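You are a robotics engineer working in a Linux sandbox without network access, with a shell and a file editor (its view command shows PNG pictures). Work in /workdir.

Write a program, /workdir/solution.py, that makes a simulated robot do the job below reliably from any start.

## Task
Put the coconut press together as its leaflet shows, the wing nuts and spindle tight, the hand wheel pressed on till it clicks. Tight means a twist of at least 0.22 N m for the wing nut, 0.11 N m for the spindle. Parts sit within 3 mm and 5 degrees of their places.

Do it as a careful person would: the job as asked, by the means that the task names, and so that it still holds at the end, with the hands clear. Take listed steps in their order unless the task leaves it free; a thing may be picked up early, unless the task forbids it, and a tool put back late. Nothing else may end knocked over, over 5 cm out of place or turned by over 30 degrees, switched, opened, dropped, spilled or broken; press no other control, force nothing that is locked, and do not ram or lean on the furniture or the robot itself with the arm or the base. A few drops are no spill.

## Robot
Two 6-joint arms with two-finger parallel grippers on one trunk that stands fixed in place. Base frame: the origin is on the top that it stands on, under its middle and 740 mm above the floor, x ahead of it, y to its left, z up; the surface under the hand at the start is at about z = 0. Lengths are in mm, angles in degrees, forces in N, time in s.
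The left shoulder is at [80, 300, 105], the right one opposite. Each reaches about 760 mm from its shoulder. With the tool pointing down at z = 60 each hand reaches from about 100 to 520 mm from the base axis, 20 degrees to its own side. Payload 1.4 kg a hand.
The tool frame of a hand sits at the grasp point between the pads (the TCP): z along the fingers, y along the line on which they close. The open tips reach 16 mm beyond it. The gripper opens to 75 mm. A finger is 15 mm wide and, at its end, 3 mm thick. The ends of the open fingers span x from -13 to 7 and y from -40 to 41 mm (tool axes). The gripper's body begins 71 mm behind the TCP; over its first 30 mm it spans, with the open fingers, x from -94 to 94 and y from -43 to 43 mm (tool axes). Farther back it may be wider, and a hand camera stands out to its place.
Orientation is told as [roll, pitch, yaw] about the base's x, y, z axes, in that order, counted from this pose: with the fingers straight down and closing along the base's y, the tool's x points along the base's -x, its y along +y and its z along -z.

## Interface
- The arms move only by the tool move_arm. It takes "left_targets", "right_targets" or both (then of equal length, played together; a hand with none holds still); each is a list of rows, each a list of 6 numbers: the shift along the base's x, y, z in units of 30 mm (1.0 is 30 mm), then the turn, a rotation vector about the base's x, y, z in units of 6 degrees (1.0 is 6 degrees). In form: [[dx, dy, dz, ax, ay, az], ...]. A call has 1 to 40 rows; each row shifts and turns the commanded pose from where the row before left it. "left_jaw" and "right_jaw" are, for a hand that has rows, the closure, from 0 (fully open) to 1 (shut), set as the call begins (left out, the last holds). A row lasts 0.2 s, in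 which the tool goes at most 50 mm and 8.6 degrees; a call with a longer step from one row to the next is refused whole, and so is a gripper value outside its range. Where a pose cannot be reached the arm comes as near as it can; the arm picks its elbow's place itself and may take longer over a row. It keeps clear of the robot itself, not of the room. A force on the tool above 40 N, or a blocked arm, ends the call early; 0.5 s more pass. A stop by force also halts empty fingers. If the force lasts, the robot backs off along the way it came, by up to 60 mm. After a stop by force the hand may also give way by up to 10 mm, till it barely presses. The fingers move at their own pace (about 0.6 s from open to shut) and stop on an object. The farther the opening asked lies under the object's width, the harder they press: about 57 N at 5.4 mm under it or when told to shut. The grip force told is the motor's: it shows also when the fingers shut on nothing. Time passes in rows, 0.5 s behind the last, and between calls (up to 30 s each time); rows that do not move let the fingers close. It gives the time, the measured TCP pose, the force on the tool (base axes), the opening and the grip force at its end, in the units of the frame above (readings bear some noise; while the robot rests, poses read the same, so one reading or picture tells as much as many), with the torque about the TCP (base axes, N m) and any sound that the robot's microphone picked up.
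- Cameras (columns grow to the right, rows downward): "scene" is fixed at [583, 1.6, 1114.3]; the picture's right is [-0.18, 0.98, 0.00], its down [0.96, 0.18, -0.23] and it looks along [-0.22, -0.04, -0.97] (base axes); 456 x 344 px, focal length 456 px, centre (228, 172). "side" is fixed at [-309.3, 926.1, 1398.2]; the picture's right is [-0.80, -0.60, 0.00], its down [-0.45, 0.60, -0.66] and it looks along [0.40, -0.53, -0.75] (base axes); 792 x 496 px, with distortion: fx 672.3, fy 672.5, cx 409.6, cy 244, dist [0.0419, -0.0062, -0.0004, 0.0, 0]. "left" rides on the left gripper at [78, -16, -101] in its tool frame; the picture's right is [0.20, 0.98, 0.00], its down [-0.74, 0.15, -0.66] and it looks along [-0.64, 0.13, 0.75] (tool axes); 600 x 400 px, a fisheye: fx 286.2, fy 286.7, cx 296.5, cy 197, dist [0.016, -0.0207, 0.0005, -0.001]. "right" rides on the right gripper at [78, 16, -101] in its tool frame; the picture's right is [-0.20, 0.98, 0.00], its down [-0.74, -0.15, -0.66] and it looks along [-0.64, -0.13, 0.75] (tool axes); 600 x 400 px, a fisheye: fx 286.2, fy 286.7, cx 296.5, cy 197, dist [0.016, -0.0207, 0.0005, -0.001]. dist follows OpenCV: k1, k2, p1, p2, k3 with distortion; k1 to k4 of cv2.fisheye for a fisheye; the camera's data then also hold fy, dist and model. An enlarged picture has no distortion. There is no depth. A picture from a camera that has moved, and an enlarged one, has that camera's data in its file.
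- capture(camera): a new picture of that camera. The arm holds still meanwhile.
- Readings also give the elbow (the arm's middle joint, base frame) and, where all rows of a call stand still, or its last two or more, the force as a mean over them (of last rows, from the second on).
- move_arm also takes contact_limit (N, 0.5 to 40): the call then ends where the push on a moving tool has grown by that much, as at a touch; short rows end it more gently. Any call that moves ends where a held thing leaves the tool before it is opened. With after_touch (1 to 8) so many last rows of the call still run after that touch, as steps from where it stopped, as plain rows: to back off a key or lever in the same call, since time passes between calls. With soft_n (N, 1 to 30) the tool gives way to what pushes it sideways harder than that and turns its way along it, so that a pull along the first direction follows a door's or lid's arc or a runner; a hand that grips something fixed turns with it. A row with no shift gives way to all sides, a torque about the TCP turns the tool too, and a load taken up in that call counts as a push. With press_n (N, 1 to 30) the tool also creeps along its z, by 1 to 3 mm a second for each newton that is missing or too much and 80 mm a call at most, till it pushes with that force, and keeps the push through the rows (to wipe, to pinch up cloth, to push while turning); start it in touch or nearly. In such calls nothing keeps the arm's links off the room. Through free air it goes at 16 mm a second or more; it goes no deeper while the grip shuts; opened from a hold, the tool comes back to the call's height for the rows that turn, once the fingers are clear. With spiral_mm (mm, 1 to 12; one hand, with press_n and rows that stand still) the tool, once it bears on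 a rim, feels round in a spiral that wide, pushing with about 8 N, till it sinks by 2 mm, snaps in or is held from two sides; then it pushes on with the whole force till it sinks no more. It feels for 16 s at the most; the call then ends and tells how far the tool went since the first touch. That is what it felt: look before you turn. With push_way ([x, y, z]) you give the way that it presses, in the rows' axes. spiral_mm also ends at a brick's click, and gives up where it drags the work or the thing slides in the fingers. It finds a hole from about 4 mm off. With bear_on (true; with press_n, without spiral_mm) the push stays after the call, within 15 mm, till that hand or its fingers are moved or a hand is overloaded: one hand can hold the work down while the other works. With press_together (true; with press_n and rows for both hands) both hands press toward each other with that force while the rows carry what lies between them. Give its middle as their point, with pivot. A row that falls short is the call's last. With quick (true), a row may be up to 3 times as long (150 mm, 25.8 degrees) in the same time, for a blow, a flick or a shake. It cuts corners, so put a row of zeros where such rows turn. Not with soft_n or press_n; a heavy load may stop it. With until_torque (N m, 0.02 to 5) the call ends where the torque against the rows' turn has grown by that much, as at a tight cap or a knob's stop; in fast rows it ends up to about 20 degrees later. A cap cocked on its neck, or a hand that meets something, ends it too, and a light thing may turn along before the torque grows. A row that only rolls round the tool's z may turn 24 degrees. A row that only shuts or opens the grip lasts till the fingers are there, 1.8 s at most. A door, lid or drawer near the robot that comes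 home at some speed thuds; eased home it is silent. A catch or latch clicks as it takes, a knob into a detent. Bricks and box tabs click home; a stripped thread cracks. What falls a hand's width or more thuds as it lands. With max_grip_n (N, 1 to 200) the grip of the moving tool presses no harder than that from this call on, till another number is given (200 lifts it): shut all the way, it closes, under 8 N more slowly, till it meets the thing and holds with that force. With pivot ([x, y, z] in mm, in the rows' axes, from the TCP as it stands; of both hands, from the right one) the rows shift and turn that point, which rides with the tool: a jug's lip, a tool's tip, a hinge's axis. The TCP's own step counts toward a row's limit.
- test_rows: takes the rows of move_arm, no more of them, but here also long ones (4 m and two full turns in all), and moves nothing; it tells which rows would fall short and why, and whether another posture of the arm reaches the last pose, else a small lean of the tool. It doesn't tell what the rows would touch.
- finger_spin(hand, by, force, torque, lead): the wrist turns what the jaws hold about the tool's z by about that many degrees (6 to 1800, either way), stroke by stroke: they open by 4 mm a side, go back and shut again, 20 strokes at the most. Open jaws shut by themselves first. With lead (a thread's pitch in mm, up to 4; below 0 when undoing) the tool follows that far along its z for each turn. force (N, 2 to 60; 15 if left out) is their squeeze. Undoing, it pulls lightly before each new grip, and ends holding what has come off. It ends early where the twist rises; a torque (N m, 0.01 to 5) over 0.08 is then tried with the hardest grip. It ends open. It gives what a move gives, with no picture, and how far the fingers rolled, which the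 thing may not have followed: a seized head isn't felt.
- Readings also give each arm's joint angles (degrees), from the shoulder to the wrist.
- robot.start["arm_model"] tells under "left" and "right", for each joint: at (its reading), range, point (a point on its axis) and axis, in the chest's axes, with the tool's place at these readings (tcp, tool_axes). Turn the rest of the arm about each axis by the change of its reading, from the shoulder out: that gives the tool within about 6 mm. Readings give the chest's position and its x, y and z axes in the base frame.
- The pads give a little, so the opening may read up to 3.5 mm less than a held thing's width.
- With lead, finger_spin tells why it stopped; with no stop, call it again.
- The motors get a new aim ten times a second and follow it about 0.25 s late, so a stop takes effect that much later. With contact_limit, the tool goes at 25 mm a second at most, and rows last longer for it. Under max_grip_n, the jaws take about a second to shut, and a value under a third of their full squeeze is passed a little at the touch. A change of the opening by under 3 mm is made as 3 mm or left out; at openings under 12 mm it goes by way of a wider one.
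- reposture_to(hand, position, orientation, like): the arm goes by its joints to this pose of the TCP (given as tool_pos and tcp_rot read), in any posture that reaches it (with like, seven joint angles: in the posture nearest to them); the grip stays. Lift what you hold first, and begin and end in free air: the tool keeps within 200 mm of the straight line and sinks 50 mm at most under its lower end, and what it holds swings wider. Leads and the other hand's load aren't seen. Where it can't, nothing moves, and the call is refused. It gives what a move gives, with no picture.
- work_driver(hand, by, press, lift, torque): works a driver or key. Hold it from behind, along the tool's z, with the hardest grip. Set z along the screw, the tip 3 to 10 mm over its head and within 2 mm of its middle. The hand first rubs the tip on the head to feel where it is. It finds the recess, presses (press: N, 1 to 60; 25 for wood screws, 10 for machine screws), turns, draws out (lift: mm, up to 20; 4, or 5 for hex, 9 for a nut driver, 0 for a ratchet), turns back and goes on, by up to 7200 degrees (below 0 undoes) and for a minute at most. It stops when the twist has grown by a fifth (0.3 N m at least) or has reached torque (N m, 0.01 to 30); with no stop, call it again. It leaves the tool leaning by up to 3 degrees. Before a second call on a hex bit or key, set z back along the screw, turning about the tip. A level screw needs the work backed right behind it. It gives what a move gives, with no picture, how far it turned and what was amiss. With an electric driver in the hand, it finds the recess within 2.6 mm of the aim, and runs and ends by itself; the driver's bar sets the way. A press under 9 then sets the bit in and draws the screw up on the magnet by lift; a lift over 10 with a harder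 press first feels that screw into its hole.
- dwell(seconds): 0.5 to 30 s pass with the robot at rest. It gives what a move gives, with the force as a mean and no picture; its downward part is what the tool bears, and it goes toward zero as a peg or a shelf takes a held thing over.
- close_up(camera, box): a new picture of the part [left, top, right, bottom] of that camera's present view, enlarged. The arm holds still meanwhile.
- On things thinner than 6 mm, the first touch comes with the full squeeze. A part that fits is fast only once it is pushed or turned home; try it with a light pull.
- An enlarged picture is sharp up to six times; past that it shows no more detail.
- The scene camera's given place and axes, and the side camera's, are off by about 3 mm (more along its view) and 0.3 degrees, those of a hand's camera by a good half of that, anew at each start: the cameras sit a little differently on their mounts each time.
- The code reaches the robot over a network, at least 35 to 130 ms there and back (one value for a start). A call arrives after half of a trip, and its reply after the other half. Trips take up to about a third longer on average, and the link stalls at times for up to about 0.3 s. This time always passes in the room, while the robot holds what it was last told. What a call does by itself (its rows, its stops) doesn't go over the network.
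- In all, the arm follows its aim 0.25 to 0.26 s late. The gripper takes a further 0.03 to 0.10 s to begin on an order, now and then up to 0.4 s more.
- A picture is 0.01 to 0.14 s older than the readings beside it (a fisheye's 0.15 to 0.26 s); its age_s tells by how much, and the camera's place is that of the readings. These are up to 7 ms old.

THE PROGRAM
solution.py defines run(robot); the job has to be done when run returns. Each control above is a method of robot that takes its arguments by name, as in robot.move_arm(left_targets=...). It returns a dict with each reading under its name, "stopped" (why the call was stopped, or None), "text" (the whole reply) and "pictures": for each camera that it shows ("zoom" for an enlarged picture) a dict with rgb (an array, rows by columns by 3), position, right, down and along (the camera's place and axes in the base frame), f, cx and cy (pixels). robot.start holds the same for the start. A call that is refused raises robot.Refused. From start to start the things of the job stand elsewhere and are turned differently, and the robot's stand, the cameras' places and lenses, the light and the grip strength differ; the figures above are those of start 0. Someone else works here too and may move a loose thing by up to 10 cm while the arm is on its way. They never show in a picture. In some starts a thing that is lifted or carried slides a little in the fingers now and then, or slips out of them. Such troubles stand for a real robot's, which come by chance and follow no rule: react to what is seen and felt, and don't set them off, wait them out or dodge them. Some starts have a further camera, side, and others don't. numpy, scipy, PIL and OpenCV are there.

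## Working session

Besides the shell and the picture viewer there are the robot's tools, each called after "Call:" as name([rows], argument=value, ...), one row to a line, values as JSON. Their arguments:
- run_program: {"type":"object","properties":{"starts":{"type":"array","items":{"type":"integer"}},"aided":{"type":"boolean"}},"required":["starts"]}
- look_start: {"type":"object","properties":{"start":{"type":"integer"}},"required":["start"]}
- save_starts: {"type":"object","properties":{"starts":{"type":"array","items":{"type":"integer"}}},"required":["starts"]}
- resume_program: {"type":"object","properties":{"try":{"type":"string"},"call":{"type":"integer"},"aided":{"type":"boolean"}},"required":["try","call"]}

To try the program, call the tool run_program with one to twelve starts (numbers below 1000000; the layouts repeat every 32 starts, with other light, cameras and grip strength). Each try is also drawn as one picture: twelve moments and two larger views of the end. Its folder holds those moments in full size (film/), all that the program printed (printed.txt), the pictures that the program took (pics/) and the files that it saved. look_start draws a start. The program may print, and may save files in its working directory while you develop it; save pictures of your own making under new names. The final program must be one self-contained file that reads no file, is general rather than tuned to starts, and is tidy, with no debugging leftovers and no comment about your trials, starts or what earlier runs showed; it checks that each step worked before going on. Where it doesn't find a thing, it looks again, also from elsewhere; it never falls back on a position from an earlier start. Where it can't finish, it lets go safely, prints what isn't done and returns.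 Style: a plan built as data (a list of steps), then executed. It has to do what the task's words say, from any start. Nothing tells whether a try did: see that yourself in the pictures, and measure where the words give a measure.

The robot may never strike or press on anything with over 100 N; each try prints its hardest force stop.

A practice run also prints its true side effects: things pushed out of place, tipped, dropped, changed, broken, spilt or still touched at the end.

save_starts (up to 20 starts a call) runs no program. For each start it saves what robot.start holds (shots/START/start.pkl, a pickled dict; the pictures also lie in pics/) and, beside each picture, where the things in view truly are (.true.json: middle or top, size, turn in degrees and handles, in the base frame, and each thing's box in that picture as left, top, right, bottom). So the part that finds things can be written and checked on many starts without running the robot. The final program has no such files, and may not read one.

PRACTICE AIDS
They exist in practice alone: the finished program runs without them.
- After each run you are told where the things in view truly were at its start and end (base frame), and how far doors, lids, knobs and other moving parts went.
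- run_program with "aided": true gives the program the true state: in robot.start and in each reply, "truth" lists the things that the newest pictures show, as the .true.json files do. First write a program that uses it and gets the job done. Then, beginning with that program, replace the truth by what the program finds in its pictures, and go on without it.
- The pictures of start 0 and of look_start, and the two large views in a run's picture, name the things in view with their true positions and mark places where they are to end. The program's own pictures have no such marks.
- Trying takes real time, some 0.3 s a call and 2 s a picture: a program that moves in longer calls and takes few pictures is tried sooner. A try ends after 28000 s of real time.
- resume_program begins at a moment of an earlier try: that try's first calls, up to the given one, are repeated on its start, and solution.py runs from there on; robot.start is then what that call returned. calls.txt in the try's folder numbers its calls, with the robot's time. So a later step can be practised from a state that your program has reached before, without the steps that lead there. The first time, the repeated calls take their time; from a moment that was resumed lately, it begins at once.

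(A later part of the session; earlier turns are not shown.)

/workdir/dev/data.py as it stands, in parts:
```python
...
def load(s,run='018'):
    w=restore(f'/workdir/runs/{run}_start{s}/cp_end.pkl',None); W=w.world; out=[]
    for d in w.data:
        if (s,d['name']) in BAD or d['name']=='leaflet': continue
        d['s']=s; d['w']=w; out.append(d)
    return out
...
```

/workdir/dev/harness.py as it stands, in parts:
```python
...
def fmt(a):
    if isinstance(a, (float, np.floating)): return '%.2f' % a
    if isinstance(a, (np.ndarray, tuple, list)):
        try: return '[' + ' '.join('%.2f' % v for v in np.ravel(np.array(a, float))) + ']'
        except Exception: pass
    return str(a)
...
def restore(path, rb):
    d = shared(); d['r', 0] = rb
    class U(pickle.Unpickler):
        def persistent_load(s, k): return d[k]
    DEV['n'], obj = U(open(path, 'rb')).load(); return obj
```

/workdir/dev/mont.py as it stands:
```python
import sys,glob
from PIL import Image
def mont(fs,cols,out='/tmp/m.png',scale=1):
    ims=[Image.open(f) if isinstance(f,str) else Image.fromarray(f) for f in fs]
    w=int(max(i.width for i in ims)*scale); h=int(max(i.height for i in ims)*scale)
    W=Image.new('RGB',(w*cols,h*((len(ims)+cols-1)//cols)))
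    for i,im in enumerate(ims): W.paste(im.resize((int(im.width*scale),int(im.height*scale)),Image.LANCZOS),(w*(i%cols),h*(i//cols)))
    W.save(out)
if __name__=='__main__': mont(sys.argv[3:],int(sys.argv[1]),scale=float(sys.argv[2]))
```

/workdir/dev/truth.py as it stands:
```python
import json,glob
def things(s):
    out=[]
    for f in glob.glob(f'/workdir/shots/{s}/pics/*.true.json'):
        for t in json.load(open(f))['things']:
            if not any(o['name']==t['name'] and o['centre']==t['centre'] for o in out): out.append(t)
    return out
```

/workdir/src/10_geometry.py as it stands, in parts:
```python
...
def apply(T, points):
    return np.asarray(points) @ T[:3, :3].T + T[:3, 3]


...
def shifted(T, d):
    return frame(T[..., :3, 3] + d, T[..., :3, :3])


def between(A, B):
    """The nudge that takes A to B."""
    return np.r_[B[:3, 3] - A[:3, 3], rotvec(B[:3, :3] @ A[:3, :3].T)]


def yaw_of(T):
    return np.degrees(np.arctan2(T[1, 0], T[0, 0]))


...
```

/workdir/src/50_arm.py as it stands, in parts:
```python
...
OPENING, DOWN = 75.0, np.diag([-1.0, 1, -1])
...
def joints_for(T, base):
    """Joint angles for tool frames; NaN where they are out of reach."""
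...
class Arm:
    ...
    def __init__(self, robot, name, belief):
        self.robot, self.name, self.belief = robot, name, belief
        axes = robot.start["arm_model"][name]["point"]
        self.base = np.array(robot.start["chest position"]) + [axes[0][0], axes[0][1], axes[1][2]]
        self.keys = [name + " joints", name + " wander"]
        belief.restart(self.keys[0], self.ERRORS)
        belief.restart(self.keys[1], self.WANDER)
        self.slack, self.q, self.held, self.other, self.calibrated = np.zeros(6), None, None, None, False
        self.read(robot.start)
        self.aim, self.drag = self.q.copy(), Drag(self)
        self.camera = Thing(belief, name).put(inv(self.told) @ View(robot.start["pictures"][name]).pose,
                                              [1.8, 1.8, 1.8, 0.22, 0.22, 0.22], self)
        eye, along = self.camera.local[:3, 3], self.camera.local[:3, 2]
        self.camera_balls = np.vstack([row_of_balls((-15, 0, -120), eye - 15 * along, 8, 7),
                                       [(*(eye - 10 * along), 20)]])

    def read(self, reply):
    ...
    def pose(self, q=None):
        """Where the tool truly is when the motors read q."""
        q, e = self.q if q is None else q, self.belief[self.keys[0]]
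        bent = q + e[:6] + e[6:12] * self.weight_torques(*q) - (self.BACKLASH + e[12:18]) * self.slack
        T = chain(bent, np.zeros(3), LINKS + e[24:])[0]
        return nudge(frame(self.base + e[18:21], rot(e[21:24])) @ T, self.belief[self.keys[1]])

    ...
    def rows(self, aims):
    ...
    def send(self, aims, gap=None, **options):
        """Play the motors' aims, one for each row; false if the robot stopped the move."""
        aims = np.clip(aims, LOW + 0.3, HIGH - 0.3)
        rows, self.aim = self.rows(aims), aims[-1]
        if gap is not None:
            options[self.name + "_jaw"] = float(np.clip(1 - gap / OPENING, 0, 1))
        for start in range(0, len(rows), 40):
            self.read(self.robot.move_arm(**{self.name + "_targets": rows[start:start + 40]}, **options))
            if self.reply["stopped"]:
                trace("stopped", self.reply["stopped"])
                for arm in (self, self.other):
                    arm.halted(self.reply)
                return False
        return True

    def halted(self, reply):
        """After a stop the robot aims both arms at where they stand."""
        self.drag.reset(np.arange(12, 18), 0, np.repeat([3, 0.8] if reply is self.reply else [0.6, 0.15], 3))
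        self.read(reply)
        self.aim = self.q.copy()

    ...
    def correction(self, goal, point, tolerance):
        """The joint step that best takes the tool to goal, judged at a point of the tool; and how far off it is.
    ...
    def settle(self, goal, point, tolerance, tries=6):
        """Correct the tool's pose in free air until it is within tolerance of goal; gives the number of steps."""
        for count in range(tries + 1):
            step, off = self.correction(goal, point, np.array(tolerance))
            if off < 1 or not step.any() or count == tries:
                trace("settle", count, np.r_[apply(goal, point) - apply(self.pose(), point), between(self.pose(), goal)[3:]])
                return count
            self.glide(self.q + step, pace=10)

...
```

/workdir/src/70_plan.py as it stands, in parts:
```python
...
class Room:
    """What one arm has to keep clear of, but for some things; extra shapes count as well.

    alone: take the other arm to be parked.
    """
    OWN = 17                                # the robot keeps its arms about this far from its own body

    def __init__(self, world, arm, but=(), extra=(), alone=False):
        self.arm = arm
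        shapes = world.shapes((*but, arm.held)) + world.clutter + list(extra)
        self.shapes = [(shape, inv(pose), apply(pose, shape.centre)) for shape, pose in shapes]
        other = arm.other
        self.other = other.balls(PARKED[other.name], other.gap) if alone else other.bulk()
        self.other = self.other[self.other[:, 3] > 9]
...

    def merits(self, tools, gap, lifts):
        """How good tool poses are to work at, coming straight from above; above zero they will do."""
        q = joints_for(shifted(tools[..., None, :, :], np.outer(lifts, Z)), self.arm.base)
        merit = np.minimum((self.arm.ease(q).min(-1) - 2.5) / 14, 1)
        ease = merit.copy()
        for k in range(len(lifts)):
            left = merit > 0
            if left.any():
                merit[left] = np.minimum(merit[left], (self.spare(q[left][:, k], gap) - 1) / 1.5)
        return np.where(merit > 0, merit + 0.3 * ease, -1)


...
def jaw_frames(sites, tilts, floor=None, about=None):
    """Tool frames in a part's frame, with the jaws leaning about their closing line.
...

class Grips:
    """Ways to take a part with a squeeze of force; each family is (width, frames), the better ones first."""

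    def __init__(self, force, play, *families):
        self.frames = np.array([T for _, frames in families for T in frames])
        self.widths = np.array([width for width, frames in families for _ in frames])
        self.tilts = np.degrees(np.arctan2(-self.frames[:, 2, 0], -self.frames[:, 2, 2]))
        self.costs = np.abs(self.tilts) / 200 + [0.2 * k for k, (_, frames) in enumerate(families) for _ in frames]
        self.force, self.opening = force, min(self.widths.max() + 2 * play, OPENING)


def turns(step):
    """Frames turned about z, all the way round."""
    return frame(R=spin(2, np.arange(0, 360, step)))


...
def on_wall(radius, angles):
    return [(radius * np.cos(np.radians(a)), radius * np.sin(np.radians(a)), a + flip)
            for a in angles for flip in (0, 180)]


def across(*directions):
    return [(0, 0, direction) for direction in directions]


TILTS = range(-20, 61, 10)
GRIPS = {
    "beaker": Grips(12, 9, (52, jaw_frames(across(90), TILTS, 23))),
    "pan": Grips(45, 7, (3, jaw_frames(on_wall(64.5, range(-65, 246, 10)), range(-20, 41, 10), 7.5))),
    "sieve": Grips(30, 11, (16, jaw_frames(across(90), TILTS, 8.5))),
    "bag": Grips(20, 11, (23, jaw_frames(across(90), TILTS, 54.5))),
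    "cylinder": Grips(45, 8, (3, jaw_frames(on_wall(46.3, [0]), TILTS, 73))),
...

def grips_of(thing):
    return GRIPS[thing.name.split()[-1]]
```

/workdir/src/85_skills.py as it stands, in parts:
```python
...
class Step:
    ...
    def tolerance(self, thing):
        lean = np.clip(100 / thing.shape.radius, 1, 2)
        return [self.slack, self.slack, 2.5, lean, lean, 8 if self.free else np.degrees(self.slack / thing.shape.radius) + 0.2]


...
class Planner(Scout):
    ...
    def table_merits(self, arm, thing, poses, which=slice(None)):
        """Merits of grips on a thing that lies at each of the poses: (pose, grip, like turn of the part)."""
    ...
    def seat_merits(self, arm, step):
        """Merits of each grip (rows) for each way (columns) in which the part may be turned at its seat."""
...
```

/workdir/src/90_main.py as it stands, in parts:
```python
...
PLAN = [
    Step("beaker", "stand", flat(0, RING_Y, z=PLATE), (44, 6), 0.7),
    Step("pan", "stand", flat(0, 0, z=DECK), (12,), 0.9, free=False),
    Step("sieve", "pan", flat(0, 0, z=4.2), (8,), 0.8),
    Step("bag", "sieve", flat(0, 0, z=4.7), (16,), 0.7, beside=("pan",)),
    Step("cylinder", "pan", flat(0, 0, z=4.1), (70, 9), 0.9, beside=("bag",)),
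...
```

```bash
cd /workdir && cat > /tmp/w.py <<'E'
exec(open('/workdir/dev/lib.py').read()); exec(open('/workdir/dev/harness.py').read())
def trace(*a,**k): print(*[fmt(x) for x in a])
w=restore('/workdir/runs/026_start12/cp_wheel.pkl',None); W=w.world; th=W['wheel']; step=PLAN[10]
print(th.pose()[:3,3],yaw_of(th.pose()))
GRIPS['wheel']=Grips(50,9,(48.5,jaw_frames(across(30),range(-60,81,10),about=19.5)),(52,jaw_frames(across(0,15,45),range(-60,81,10),about=19.5)))
g=GRIPS['wheel']
for own in (0,5,8,12,17):
    Room.OWN=own
    for arm in w.arms:
        m=w.table_merits(arm,th,th.pose()[None])[0]; p=w.seat_merits(arm,step)[0]
        print(own,arm.name,'pick',[(int(g.tilts[i]),i//15,round(m[i].max(),2)) for i in range(len(m)) if m[i].max()>0])
for arm in w.arms:
    p=w.seat_merits(arm,step)[0]
    print(arm.name,'place',[(int(g.tilts[i]),round(p[i].max(),2)) for i in range(15) if p[i].max()>0])
import pickle
R=pickle.load(open('/tmp/rows.pkl','rb')); print(type(R),len(R)); 
E
python3 /tmp/w.py; cat dev/t_rows.py; ls runs/027*
```

```text
[ 182.37 -314.9     0.07] 28.812146327554494
0 left pick []
0 right pick [(-40, 0, np.float64(0.19)), (-29, 0, np.float64(0.83)), (-20, 0, np.float64(0.91)), (-10, 0, np.float64(0.82)), (0, 0, np.float64(0.7)), (10, 0, np.float64(0.58)), (20, 0, np.float64(0.54)), (29, 0, np.float64(0.32)), (-20, 1, np.float64(0.73)), (0, 1, np.float64(0.62)), (10, 1, np.float64(0.66)), (20, 1, np.float64(0.15)), (-29, 2, np.float64(0.83)), (-20, 2, np.float64(0.75)), (-10, 2, np.float64(0.6)), (0, 2, np.float64(1.27)), (10, 2, np.float64(0.76)), (20, 2, np.float64(0.47)), (29, 2, np.float64(0.45)), (-20, 3, np.float64(0.73)), (-10, 3, np.float64(0.4)), (10, 3, np.float64(0.51)), (20, 3, np.float64(0.23))]
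5 left pick []
5 right pick [(-40, 0, np.float64(0.19)), (-29, 0, np.float64(0.83)), (-20, 0, np.float64(0.91)), (-10, 0, np.float64(0.67)), (0, 0, np.float64(0.2)), (-20, 1, np.float64(0.59)), (0, 1, np.float64(0.62)), (10, 1, np.float64(0.56)), (-20, 2, np.float64(0.39)), (0, 2, np.float64(1.03)), (10, 2, np.float64(0.76)), (-20, 3, np.float64(0.73))]
8 left pick []
8 right pick [(-40, 0, np.float64(0.19)), (-29, 0, np.float64(0.83)), (-20, 0, np.float64(0.85)), (-10, 0, np.float64(0.26)), (-20, 1, np.float64(0.3)), (0, 1, np.float64(0.62)), (10, 1, np.float64(0.31)), (0, 2, np.float64(0.74)), (10, 2, np.float64(0.6)), (-20, 3, np.float64(0.73))]
12 left pick []
12 right pick [(-29, 0, np.float64(0.83)), (-20, 0, np.float64(0.3)), (0, 2, np.float64(0.36)), (10, 2, np.float64(0.22)), (-20, 3, np.float64(0.44))]
17 left pick []
17 right pick [(-29, 0, np.float64(0.27))]
left place [(-59, np.float64(0.38)), (29, np.float64(0.43)), (40, np.float64(1.3)), (50, np.float64(1.3)), (59, np.float64(1.3)), (70, np.float64(1.3)), (80, np.float64(1.3))]
right place [(29, np.float64(0.46)), (40, np.float64(1.3)), (50, np.float64(1.3)), (59, np.float64(1.3)), (70, np.float64(1.3)), (80, np.float64(1.3))]
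<class 'list'> 3037
def run(robot):
    W=World(robot); rng=np.random.default_rng(int(abs(robot.start['right_tool_pos'][0])*10)); out=[]; t0=time.time()
    while time.time()-t0<150:
        arm=W.arms[rng.integers(2)]; s=1 if arm.name=='right' else -1
        r=rng.uniform(70,260); a=s*rng.uniform(-80,110); z=rng.uniform(8,70) if rng.random()<.75 else rng.uniform(70,260)
        R=rot(Z*rng.uniform(0,360))@rot(-Y*rng.uniform(-25,70))@DOWN
        T=frame([arm.base[0]+r*np.cos(np.radians(a)),arm.base[1]+r*np.sin(np.radians(a)),z],R); q=joints_for(T,arm.base)
        if np.isnan(q).any() or min((q-LOW).min(),(HIGH-q).min())<1: continue
        up=joints_for(shifted(T,60*Z),arm.base)
        if np.isnan(up).any(): continue
        mid=np.array([up[0],10,80,70,up[4]/2,up[5]])
        P=chain(np.vstack([np.linspace(arm.q,mid,4),np.linspace(mid,q,4)[1:]]),arm.base)[0]
        rows=[(between(a,b)/[30,30,30,6,6,6]).tolist() for a,b in zip(P,P[1:])]
        try: rep=robot.test_rows(**{arm.name+'_targets':rows})
        except robot.Refused as e: rep={'text':'REFUSED '+str(e)}
        out.append((arm.name,q,{k:v for k,v in rep.items() if k!='pictures'}))
    pickle.dump(out,open('rows.pkl','wb')); print(len(out))
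runs/027_start0:
calls.txt
film
film.png
pics
printed.txt
rows.pkl
solution.py

runs/027_start12:
calls.txt
film
film.png
pics
printed.txt
rows.pkl
solution.py

runs/027_start3:
calls.txt
film
film.png
pics
printed.txt
rows.pkl
solution.py
```

```bash
cd /workdir && cat > /tmp/w.py <<'E'
import pickle,collections,re
R=pickle.load(open('/tmp/rows.pkl','rb'))
c=collections.Counter(re.sub(r'[-\d.]+','N',r[2]['text']) for r in R)
for k,v in c.most_common(14): print(v,k[:600]); print()
print([r[2] for r in R if 'short' in r[2]['text']][:2])
E
python3 /tmp/w.py; cat src/10_geometry.py | sed -n 1,110p
```

```text
# ---------------------------------------------------------------- geometry (mm, degrees)

X, Y, Z = np.eye(3)


def unit(v):
    return v / (np.linalg.norm(v, axis=-1, keepdims=True) + 1e-12)


def rot(vector):
    """Rotation matrix of a rotation vector in degrees."""
    return cv2.Rodrigues(np.radians(np.asarray(vector, float)))[0]


def rotvec(R):
    v = np.array([R[2, 1] - R[1, 2], R[0, 2] - R[2, 0], R[1, 0] - R[0, 1]]) / 2
    sine = np.linalg.norm(v)
    return v / (sine + 1e-15) * np.degrees(np.arctan2(sine, (np.trace(R[:3, :3]) - 1) / 2))


def spin(axis, angle):
    """Rotation matrices about axis 0, 1 or 2, for an array of angles."""
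    angle = np.radians(angle)
    i, j = (axis + 1) % 3, (axis + 2) % 3
    R = np.zeros(np.shape(angle) + (3, 3))
    R[..., axis, axis] = 1
    R[..., i, i] = R[..., j, j] = np.cos(angle)
    R[..., j, i] = np.sin(angle)
    R[..., i, j] = -R[..., j, i]
    return R


def frame(p=(0, 0, 0), R=np.eye(3)):
    T = np.zeros(np.broadcast_shapes(np.shape(p)[:-1], R.shape[:-2]) + (4, 4))
    T[..., :3, :3], T[..., :3, 3], T[..., 3, 3] = R, p, 1
    return T


def flat(x, y, yaw=0.0, z=0.0):
    """An upright frame."""
    return frame((x, y, z), rot(Z * yaw))


def inv(T):
    return np.linalg.inv(T)


def apply(T, points):
    return np.asarray(points) @ T[:3, :3].T + T[:3, 3]


def nudge(T, d):
    """T shifted by d[:3] and turned about its own origin by d[3:], both in the outer axes."""
    return frame(T[:3, 3] + d[:3], rot(d[3:]) @ T[:3, :3])


def shifted(T, d):
    return frame(T[..., :3, 3] + d, T[..., :3, :3])


def between(A, B):
    """The nudge that takes A to B."""
    return np.r_[B[:3, 3] - A[:3, 3], rotvec(B[:3, :3] @ A[:3, :3].T)]


def yaw_of(T):
    return np.degrees(np.arctan2(T[1, 0], T[0, 0]))


def lean_of(T):
    return np.degrees(np.arccos(np.clip(T[2, 2], -1, 1)))


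def wrap(angle, period=360.0):
    return (angle + period / 2) % period - period / 2


def circle(radius, z=0.0, count=24, centre=(0, 0)):
    a = np.arange(count) * 2 * np.pi / count
    return np.c_[centre[0] + radius * np.cos(a), centre[1] + radius * np.sin(a), np.full(count, z)]


def box(x, y, z):
    return np.array([(a, b, c) for a in x for b in y for c in z], float)


class Shape:
    """A rigid thing: turned profiles and convex blocks, and the edges that show in pictures.

    A profile is (x, y, [(r, z, sharp), ...]), listed outward, upward and then inward.
    Lines are chains of points along sharp edges. Bends are chains with the normals of the
    faces beside them; like a profile's corners that are not sharp, they show only as silhouettes.
    """
    STEP, NEAR = 1.0, 64.0

    def __init__(self, lathes=(), blocks=(), lines=(), bends=()):
        self.lathes, self.blocks = lathes, [np.array(b, float) for b in blocks]
        self.planes = [np.unique(ConvexHull(b).equations.round(5), axis=0) for b in self.blocks]
        self.cones = np.array([(x, y, *a[:2], *b[:2]) for x, y, profile in lathes
                               for a, b in zip(profile, profile[1:])], float).reshape(-1, 6)
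        chains = [(line, 0, 0) for line in lines] + list(bends)
        for x, y, profile in lathes:
            ways = np.diff(np.array(profile, float)[:, :2], axis=0)
            for k, (r, z, sharp) in enumerate(profile):
                out = circle(1, 0, max(12, int(2 * np.pi * r / self.STEP)))
                out = np.vstack([out, out[:1]])
                if sharp:
                    chains.append((r * out + (x, y, z), 0, 0))
                elif 0 < k < len(ways) and np.linalg.det(ways[k - 1:k + 1]) > 0:
                    chains.append((r * out + (x, y, z), *(dz * out - dr * Z for dr, dz in ways[k - 1:k + 1])))Traceback (most recent call last):
  File "/tmp/w.py", line 3, in <module>
    c=collections.Counter(re.sub(r'[-\d.]+','N',r[2]['text']) for r in R)
    self.update(iterable, **kwds)
    ~~~~~~~~~~~^^^^^^^^^^^^^^^^^^
    _count_elements(self, iterable)
    ~~~~~~~~~~~~~~~^^^^^^^^^^^^^^^^
  File "/tmp/w.py", line 3, in <genexpr>
    c=collections.Counter(re.sub(r'[-\d.]+','N',r[2]['text']) for r in R)
                                                ~~~~^^^^^^^^
IndexError: only integers, slices (`:`), ellipsis (`...`), numpy.newaxis (`None`) and integer or boolean arrays are valid indices
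```

```bash
cd /workdir && cat > /tmp/w.py <<'E'
import pickle,collections,re
R=pickle.load(open('runs/027_start0/rows.pkl','rb'))
c=collections.Counter(re.sub(r'[-\d.]+','N',r[2]['text']) for r in R)
for k,v in c.most_common(8): print(v,k[:500]); print()
print([r[2] for r in R if 'short' in r[2]['text']][:2])
E
python3 /tmp/w.py
```

```text
698 every row is in reach

109 right hand would fall short: row N (row N: the arm would meet the robot's body; short by N mm and N degrees; no clear posture reaches the last pose from here; it does with the tool turned by [N, N, N] degrees about the base axes)

86 left hand would fall short: row N (row N: the arm would meet the robot's body; short by N mm and N degrees; no clear posture reaches the last pose from here)

85 right hand would fall short: row N (row N: the arm would meet the robot's body; short by N mm and N degrees; no clear posture reaches the last pose from here)

81 left hand would fall short: row N (row N: the arm would meet the robot's body; short by N mm and N degrees; no clear posture reaches the last pose from here; it does with the tool turned by [N, N, N] degrees about the base axes)

25 right hand would fall short: row N, N, N, N (row N: the arm would meet the robot's body; short by N mm and N degrees; no clear posture reaches the last pose from here)

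19 left hand would fall short: row N, N, N, N (row N: the arm would meet the robot's body; short by N mm and N degrees; another posture of the arm reaches the last pose)

19 left hand would fall short: row N, N, N, N (row N: the arm would meet the robot's body; short by N mm and N degrees; no clear posture reaches the last pose from here)

[{'stopped': None, 'text': "left hand would fall short: row 6 (row 6: the arm would meet the robot's body; short by 35.0 mm and 2.0 degrees; no clear posture reaches the last pose from here)", 'left hand would fall short': "row 6 (row 6: the arm would meet the robot's body; short by 35.0 mm and 2.0 degrees; no clear posture reaches the last pose from here)"}, {'stopped': None, 'text': "right hand would fall short: row 6 (row 6: the arm would meet the robot's body; short by 50.0 mm and 3.0 degrees; no clear posture reaches the last pose from here)", 'right hand would fall short': "row 6 (row 6: the arm would meet the robot's body; short by 50.0 mm and 3.0 degrees; no clear posture reaches the last pose from here)"}]
```

```bash
cd /workdir && cp -r src src_c5 && python3 - <<'E'
import re
def sub(f,a,b,n=1):
    s=open(f).read(); assert s.count(a)>=1,(f,a); open(f,'w').write(s.replace(a,b) if n==0 else s.replace(a,b,n))
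f='src/70_plan.py'
sub(f,"OWN = 17                                # the robot keeps its arms about this far from its own body","OWN = 8                                 # the robot keeps its arms at least this far from its own body")
sub(f,'''    def merits(self, tools, gap, lifts):
        """How good tool poses are to work at, coming straight from above; above zero they will do."""
        q = joints_for(shifted(tools[..., None, :, :], np.outer(lifts, Z)), self.arm.base)
        merit = np.minimum((self.arm.ease(q).min(-1) - 2.5) / 14, 1)
        ease = merit.copy()
        for k in range(len(lifts)):
            left = merit > 0
            if left.any():''','''    def merits(self, tools, gaps, lifts):
        """How good tool poses are to work at, coming straight from above; above zero they will do."""
        q = joints_for(shifted(tools[..., None, :, :], np.outer(lifts, Z)), self.arm.base)
        merit = np.minimum((self.arm.ease(q).min(-1) - 2.5) / 14, 1)
        for T in self.arm.barred:
            merit[np.linalg.norm((tools - T) * [1, 1, 1, 0.015], axis=(-2, -1)) < 0.3] = -1
        ease = merit.copy()
        for k, gap in itertools.product(range(len(lifts)), np.unique(gaps)):
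            left = (merit > 0) & (gaps == gap)
            if left.any():''')
s=open(f).read()
i=s.index('class Grips:'); j=s.index('def turns(step)')
s=s[:i]+'''class Grips:
    """Ways to take a part with a squeeze of force.

    Each family is (cost, the part's width there, the room left on each side of it, frames).
    """

    def __init__(self, force, *families):
        self.force, self.frames = force, np.array([T for *_, frames in families for T in frames])
        costs, self.widths, play = np.array([figures for *figures, frames in families for _ in frames]).T
        self.openings = np.minimum(self.widths + 2 * play, OPENING)
        self.costs = costs + np.abs(np.degrees(np.arctan2(self.frames[:, 2, 0], -self.frames[:, 2, 2]))) / 200


'''+s[j:]
i=s.index('TILTS = range'); j=s.index('def grips_of')
s=s[:i]+'''TILTS = range(-40, 61, 10)
GRIPS = {
    "beaker": Grips(12, (0, 52, 9, jaw_frames(across(90), TILTS, 23))),
    "pan": Grips(45, (0, 3, 7, jaw_frames(on_wall(64.5, range(-65, 246, 10)), range(-20, 41, 10), 7.5))),
    "sieve": Grips(30, (0, 16, 11, jaw_frames(across(90), TILTS, 8.5))),
    "bag": Grips(20, (0, 23, 11, jaw_frames(across(90), TILTS, 54.5))),
    "cylinder": Grips(45, (0, 3, 8, jaw_frames(on_wall(46.3, [0]), TILTS, 73))),
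    "piston": Grips(40, (0, 24, 11, jaw_frames(across(90), TILTS, 29.5))),
    "crossbar": Grips(55, (0, 31.7, 9, jaw_frames(across(90), TILTS, 3)),
                      (0.2, 28.5, 9, jaw_frames(across(*range(-75, 76, 15)), TILTS, 14.3))),
    "nut": Grips(40, (0, 20.7, 9, jaw_frames(across(90), TILTS, 3.5)),
                 (0.2, 20.7, 9, jaw_frames(across(75, 105), TILTS, 3.5)),
                 (0.5, 20.7, 10, jaw_frames(across(60, 120), TILTS, 3.5))),
    "spindle": Grips(50, (0, 27.6, 10, jaw_frames(across(90), [*range(-140, -29, 10), *range(30, 141, 5)], about=57))),
    "wheel": Grips(55, (0, 48.5, 9, jaw_frames(across(30), range(-40, 81, 10), about=19.5)),
                   (0.5, 54.6, 8, jaw_frames(across(0), range(-40, 81, 10), about=19.5))),
}


'''+s[j:]
open(f,'w').write(s)

f='src/50_arm.py'
sub(f,"        self.slack, self.q, self.held, self.other, self.calibrated = np.zeros(6), None, None, None, False\n",
"        self.slack, self.q, self.other, self.calibrated = np.zeros(6), None, None, False\n        self.held, self.opening, self.barred = None, OPENING, []       # barred: tool poses that did not work\n")
sub(f,'''        rows, self.aim = self.rows(aims), aims[-1]
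        if gap''','''        rows = self.rows(aims)
        if gap''')
sub(f,'''                    arm.halted(self.reply)
                return False
        return True
''','''                    arm.halted(self.reply)
                return False
        self.aim = aims[-1]
        return True
''')
sub(f,'''        """Correct the tool's pose in free air until it is within tolerance of goal; gives the number of steps."""
        for count in range(tries + 1):
            step, off = self.correction(goal, point, np.array(tolerance))
            if off < 1 or not step.any() or count == tries:
                trace("settle", count, np.r_[apply(goal, point) - apply(self.pose(), point), between(self.pose(), goal)[3:]])
                return count
''','''        """Correct the tool's pose in free air; gives the number of steps, and the miss in multiples of tolerance."""
        for count in range(tries + 1):
            step, off = self.correction(goal, point, np.array(tolerance))
            if off < 1 or not step.any() or count == tries:
                trace("settle", count, np.r_[apply(goal, point) - apply(self.pose(), point), between(self.pose(), goal)[3:]])
                return count, off
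''')
E
sed -n 1,229p src/30_view.py
```

```text
# ---------------------------------------------------------------- pictures

class View:
    """One picture with its lens; pose is the camera's frame (right, down, along) as told."""

    def __init__(self, picture):
        self.f = np.array([picture["f"], picture.get("fy", picture["f"])])
        self.centre = np.array([picture["cx"], picture["cy"]]) - 0.5
        self.dist, self.fisheye = picture.get("dist"), picture.get("model") == "fisheye"
        u, _, v = np.linalg.svd(np.c_[picture["right"], picture["down"], picture["along"]])
        self.pose = frame(picture["position"], u @ v)
        self._develop(picture["rgb"].astype(np.float32))

    def _develop(self, rgb):
        self.rgb, self.size = rgb, np.array(rgb.shape[1::-1])
        level = np.log(rgb * np.float32(110 / max(np.percentile(rgb[::4, ::4], 75), 20)) + 22)
        grey = level.mean(2)
        tone = np.dstack([grey, 1.2 * (level[..., 0] - level[..., 2]), 1.6 * (level[..., 1] - grey)])
        self.tone = cv2.GaussianBlur(tone, (0, 0), 0.7)
        self._strength, self._halved = None, None

    def halved(self, times=1):
        """The same view with half as many pixels each way."""
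        if times <= 0 or self.size.min() < 80:
            return self
        if self._halved is None:
            small = self._halved = copy.copy(self)
            small.f, small.centre = self.f / 2, self.centre / 2
            small._develop(cv2.pyrDown(self.rgb))
        return self._halved.halved(times - 1)

    def colours(self):
        level = np.log(cv2.GaussianBlur(self.rgb, (0, 0), 0.6) + 8)
        red, green, blue = np.moveaxis(level, 2, 0)
        grey = level.mean(2)
        detail = cv2.blur(np.abs(grey - cv2.blur(grey, (5, 5))).clip(0, 0.12), (13, 13))
        return np.dstack([red - blue, green - (red + blue) / 2, grey, detail])

    def project(self, points):
        """Pixels of points that are given in the camera's frame."""
        xy, z, k = points[..., :2], points[..., 2:], self.dist
        if self.fisheye:
            r = np.linalg.norm(xy, axis=-1, keepdims=True) + 1e-9
            t = np.arctan2(r, z).clip(0, 1.45)
            uv = xy / r * t * (1 + t * t * (k[0] + t * t * (k[1] + t * t * (k[2] + t * t * k[3]))))
        else:
            uv = xy / np.maximum(z, 1e-3)
            if k is not None:
                r2 = (uv ** 2).sum(-1, keepdims=True).clip(0, 2)
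                uv = (uv * (1 + r2 * (k[0] + r2 * (k[1] + r2 * k[4])) + 2 * (uv @ [k[3], k[2]])[..., None])
                      + r2 * np.array([k[3], k[2]]))
        return uv * self.f + self.centre

    def shows(self, points, margin=3):
        uv = self.project(points)
        inside = ((uv > margin) & (uv < self.size - 1 - margin)).all(-1) & (points[..., 2] > 10)
        if self.fisheye:
            inside &= unit(points)[..., 2] > 0.5
        return inside

    def slopes(self, points):
        """How the pixels move with the points (n x 2 x 3)."""
        uv = self.project(points)
        return np.stack([(self.project(points + 0.01 * e) - uv) / 0.01 for e in (X, Y, Z)], -1)

    def sample(self, image, uv):
        shape = uv.shape[:-1]
        uv = uv.reshape(-1, 2).astype(np.float32)
        uv = np.vstack([uv, np.zeros((-len(uv) % 512, 2), np.float32)]).reshape(-1, 512, 2)
        out = cv2.remap(image, uv, None, cv2.INTER_LINEAR, borderMode=cv2.BORDER_REPLICATE)
        return out.reshape(-1, *image.shape[2:])[:np.prod(shape)].reshape(*shape, *image.shape[2:])

    def find_edges(self, uv, normals, reach):
        """For each pixel, how far along its normal the likeliest edge lies, and how clear that is."""
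        s = np.arange(-np.ceil(1.6 * reach + 2), np.ceil(1.6 * reach + 2) + 0.1, 0.5)
        along = normals[:, ::-1] * [1, -1]
        line = uv[:, None] + s[:, None] * normals[:, None]
        tone = sum(self.sample(self.tone, line + t * along[:, None]) for t in (-1.4, 0, 1.4)) / 3
        step = np.linalg.norm(tone[:, 2:] - tone[:, :-2], axis=2)
        s, mid = s[2:-2], step[:, 1:-1]
        peak = (mid >= step[:, :-2]) & (mid > step[:, 2:])
        merit = np.where(peak, mid / (mid + 0.12) * np.exp(-0.5 * (s / reach) ** 2), 0)
        k, rows = merit.argmax(1), np.arange(len(uv))
        a, b, c = step[rows, k], step[rows, k + 1], step[rows, k + 2]
        offset = s[k] + 0.25 * ((a - c) / np.minimum(a - 2 * b + c, -1e-6)).clip(-1, 1)
        return offset, np.where(peak[rows, k], ((b - 0.015) / 0.04).clip(0, 1), 0)

    def strength(self):
        """Edge strength above its surroundings, for eight directions of the normal, spread over a few pixels."""
        if self._strength is None:
            gx, gy = (cv2.Sobel(self.tone, cv2.CV_32F, *d) / 8 for d in ((1, 0), (0, 1)))
            xx, xy, yy = (cv2.GaussianBlur((a * b).sum(2), (0, 0), 0.8) for a, b in ((gx, gx), (gx, gy), (gy, gy)))
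            size = np.sqrt(xx + yy + 1e-12)
            clear, maps = ((size - 0.015) / (size + 0.05)).clip(0), []
            for a in np.arange(8) * np.pi / 4:
                m = clear * (((xx - yy) * float(np.cos(a)) + 2 * xy * float(np.sin(a))) / size ** 2).clip(0) ** 2
                m = cv2.GaussianBlur(m, (0, 0), 1.2)
                maps.append(m - 0.8 * cv2.blur(m, (25, 25)))
            self._strength = np.array(maps)
        return self._strength

    def score(self, uv, normals):
        """Mean edge strength under sets of pixels (... x n x 2) with the given normals (n x 2)."""
        way = np.round(np.arctan2(normals[..., 1], normals[..., 0]) * 8 / np.pi).astype(int) % 8
        u, v = np.moveaxis(np.round(uv).astype(int), -1, 0)
        inside = (u >= 0) & (u < self.size[0]) & (v >= 0) & (v < self.size[1])
        return (self.strength()[way, v * inside, u * inside] * inside).mean(-1)

    def edges_of(self, shape, pose, spacing):
        """The edges of a shape at pose that face the camera: points (camera frame), normals, edge numbers."""
        eye = inv(pose)[:3, 3]
        points, ways, edge = shape.outline(eye)
        seen = apply(pose, points)
        step = self.project(seen + 0.1 * ways @ pose[:3, :3].T) - self.project(seen)
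        run = np.cumsum(np.linalg.norm(step, axis=1).clip(0, 1) * 10 * shape.STEP / spacing)
        keep = np.flatnonzero((np.diff(np.floor(run), prepend=0) > 0) & self.shows(seen))
        keep = keep[~shape.hides(points[keep], eye)]
        return seen[keep], unit(step[keep])[:, ::-1] * [1, -1], edge[keep]

    def motion(self, points, pivot):
        """How pixels move when their points are nudged about the pivot (n x 2 x 6)."""
        slopes = self.slopes(points)
        return np.concatenate([slopes, np.radians(np.cross((points - pivot)[:, None], slopes))], 2)


class Screen:
    """What stands in a camera's way, in its frame: placed shapes and balls (x, y, z, radius)."""

    def __init__(self, shapes, balls):
        self.shapes, self.balls = [(shape, inv(pose)) for shape, pose in shapes], balls

    def hides(self, points):
        length = np.linalg.norm(points, axis=1, keepdims=True)
        centres, radii = self.balls[:, :3], self.balls[:, 3]
        along = ((points / length) @ centres.T).clip(0, length)
        square = (centres ** 2).sum(1) - 2 * along * ((points / length) @ centres.T) + along ** 2
        hidden = (square < radii ** 2).any(1)
        for shape, back in self.shapes:
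            hidden[~hidden] = shape.hides(apply(back, points[~hidden]), back[:3, 3])
        return hidden


class Fit:
    """Shapes that belong together, laid on the edges of a picture.

    pose is their frame in the camera's; spread is its covariance before the picture was seen.
    """
    MODEL_ERROR = 0.25

    def __init__(self, view, members, pose, screen):
        self.view, self.members, self.pose, self.screen = view, members, pose, screen
        self.count, self.match, self.H, self.pull = 0, 0.0, np.zeros((6, 6)), np.zeros(6)

    def visible(self, view, pose, spacing=3.0):
        placed = [(shape, pose @ offset) for shape, offset in self.members]
        found = []
        for k, (shape, where) in enumerate(placed):
            points, normals, edge = view.edges_of(shape, where, spacing)
            keep = ~Screen(placed[:k] + placed[k + 1:], np.zeros((0, 4))).hides(points)
            found.append((points[keep], normals[keep], edge[keep] + 1000 * k))
        points, normals, edge = (np.concatenate(column) for column in zip(*found))
        keep = ~self.screen.hides(points)
        return points[keep], normals[keep], edge[keep]

    def rank(self, poses, shifts):
        """The poses, each under the shift that suits it best, from the best match to the worst."""
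        size = self.members[0][0].radius * self.view.f[0] / np.linalg.norm(self.pose[:3, 3])
        view, found = self.view.halved(int(np.log2(max(size / 36, 1)))), []
        for pose in poses:
            points, normals, _ = self.visible(view, pose)
            if len(points) > 8:
                scores = view.score(view.project(points + shifts[:, None]), normals) / (1 + 15 / len(points))
                found.append((scores.max(), shifted(pose, shifts[scores.argmax()])))
        return [pose for _, pose in sorted(found, key=lambda entry: -entry[0])]

    def search(self, spread):
        """Try many poses at random, from coarse to fine."""
        values, vectors = np.linalg.eigh(spread)
        root, random = vectors * np.sqrt(values.clip(0)), np.random.default_rng(0)
        points, normals, _ = self.visible(self.view, self.pose, 8)
        if len(points) < 5:
            return
        motion = np.einsum("ni,nij->nj", normals, self.view.motion(points, self.pose[:3, 3]))
        wobble, taken = np.sqrt(((motion @ root) ** 2).sum(1).mean()), np.zeros(6)
        extent = np.ptp(self.view.project(points), axis=0).max()
        share = 1.0
        while share * wobble > 1.2:
            view = self.view.halved(int(np.log2(max(min(share * wobble / 2.5, extent / 50), 1))))
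            points, normals, _ = self.visible(view, self.pose)
            if len(points) < 5:
                return
            pick = random.permutation(len(points))[:260]
            points, normals = points[pick].astype(np.float32), normals[pick]
            tries = random.normal(size=(2400 if share == 1 else 1000, 6)) * 1.2 * share
            tries[0] = 0
            moves = np.einsum("nij,kj->kni", view.motion(points, self.pose[:3, 3]), tries @ root.T, optimize=True)
            scores = view.score(view.project(points) + moves, normals)
            scores = (scores + 0.01) * np.exp(-((tries + taken) ** 2).sum(1) / 120)
            step = tries[scores.argmax()]
            self.pose, taken, share = nudge(self.pose, root @ step), taken + step, share / 2.5

    def refine(self, spread):
        """Least squares on the nearest edges; each edge may lie a little off the model."""
        view, prior, start = self.view, np.linalg.inv(spread + 1e-4 * np.eye(6)), self.pose
        for round_, reach in enumerate((3, 2.2, 1.6, 1.4)):
            if round_ % 2 == 0:
                points, normals, edge = self.visible(view, self.pose)
                if len(points) < 12:
                    return
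                local, edge = apply(inv(self.pose), points), np.unique(edge, return_inverse=True)[1]
            points = apply(self.pose, local)
            offset, clear = view.find_edges(view.project(points), normals, reach)
            A = np.einsum("ni,nij->nj", normals, view.motion(points, self.pose[:3, 3]))
            weight = clear / (1 + (offset / reach) ** 2) ** 2
            play = self.MODEL_ERROR * view.f[0] / np.linalg.norm(self.pose[:3, 3]) + 0.15
            sums = np.zeros((edge.max() + 1, 8))
            np.add.at(sums, edge, weight[:, None] * np.c_[A, offset, np.ones(len(A))])
            shared = sums[:, :6].T / (sums[:, 7] + play ** -2)
            self.H = A.T @ (weight[:, None] * A) - shared @ sums[:, :6]
            self.pull = A.T @ (weight * offset) - shared @ sums[:, 6]
            step = np.linalg.solve(self.H + prior, self.pull + prior @ between(self.pose, start))
            self.pose, self.pull = nudge(self.pose, step), self.pull - self.H @ step
        self.count = len(points)
        self.match = np.mean(clear * (np.abs(offset - A @ step) < 0.9 + play))

    def surprise(self, pose, spread):
        """The squared distance of the fit from an expected pose, in standard deviations."""
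        pull = self.H @ between(pose, self.pose) + self.pull
        return pull @ np.linalg.solve(self.H + self.H @ spread @ self.H + 1e-3 * np.eye(6), pull)
```

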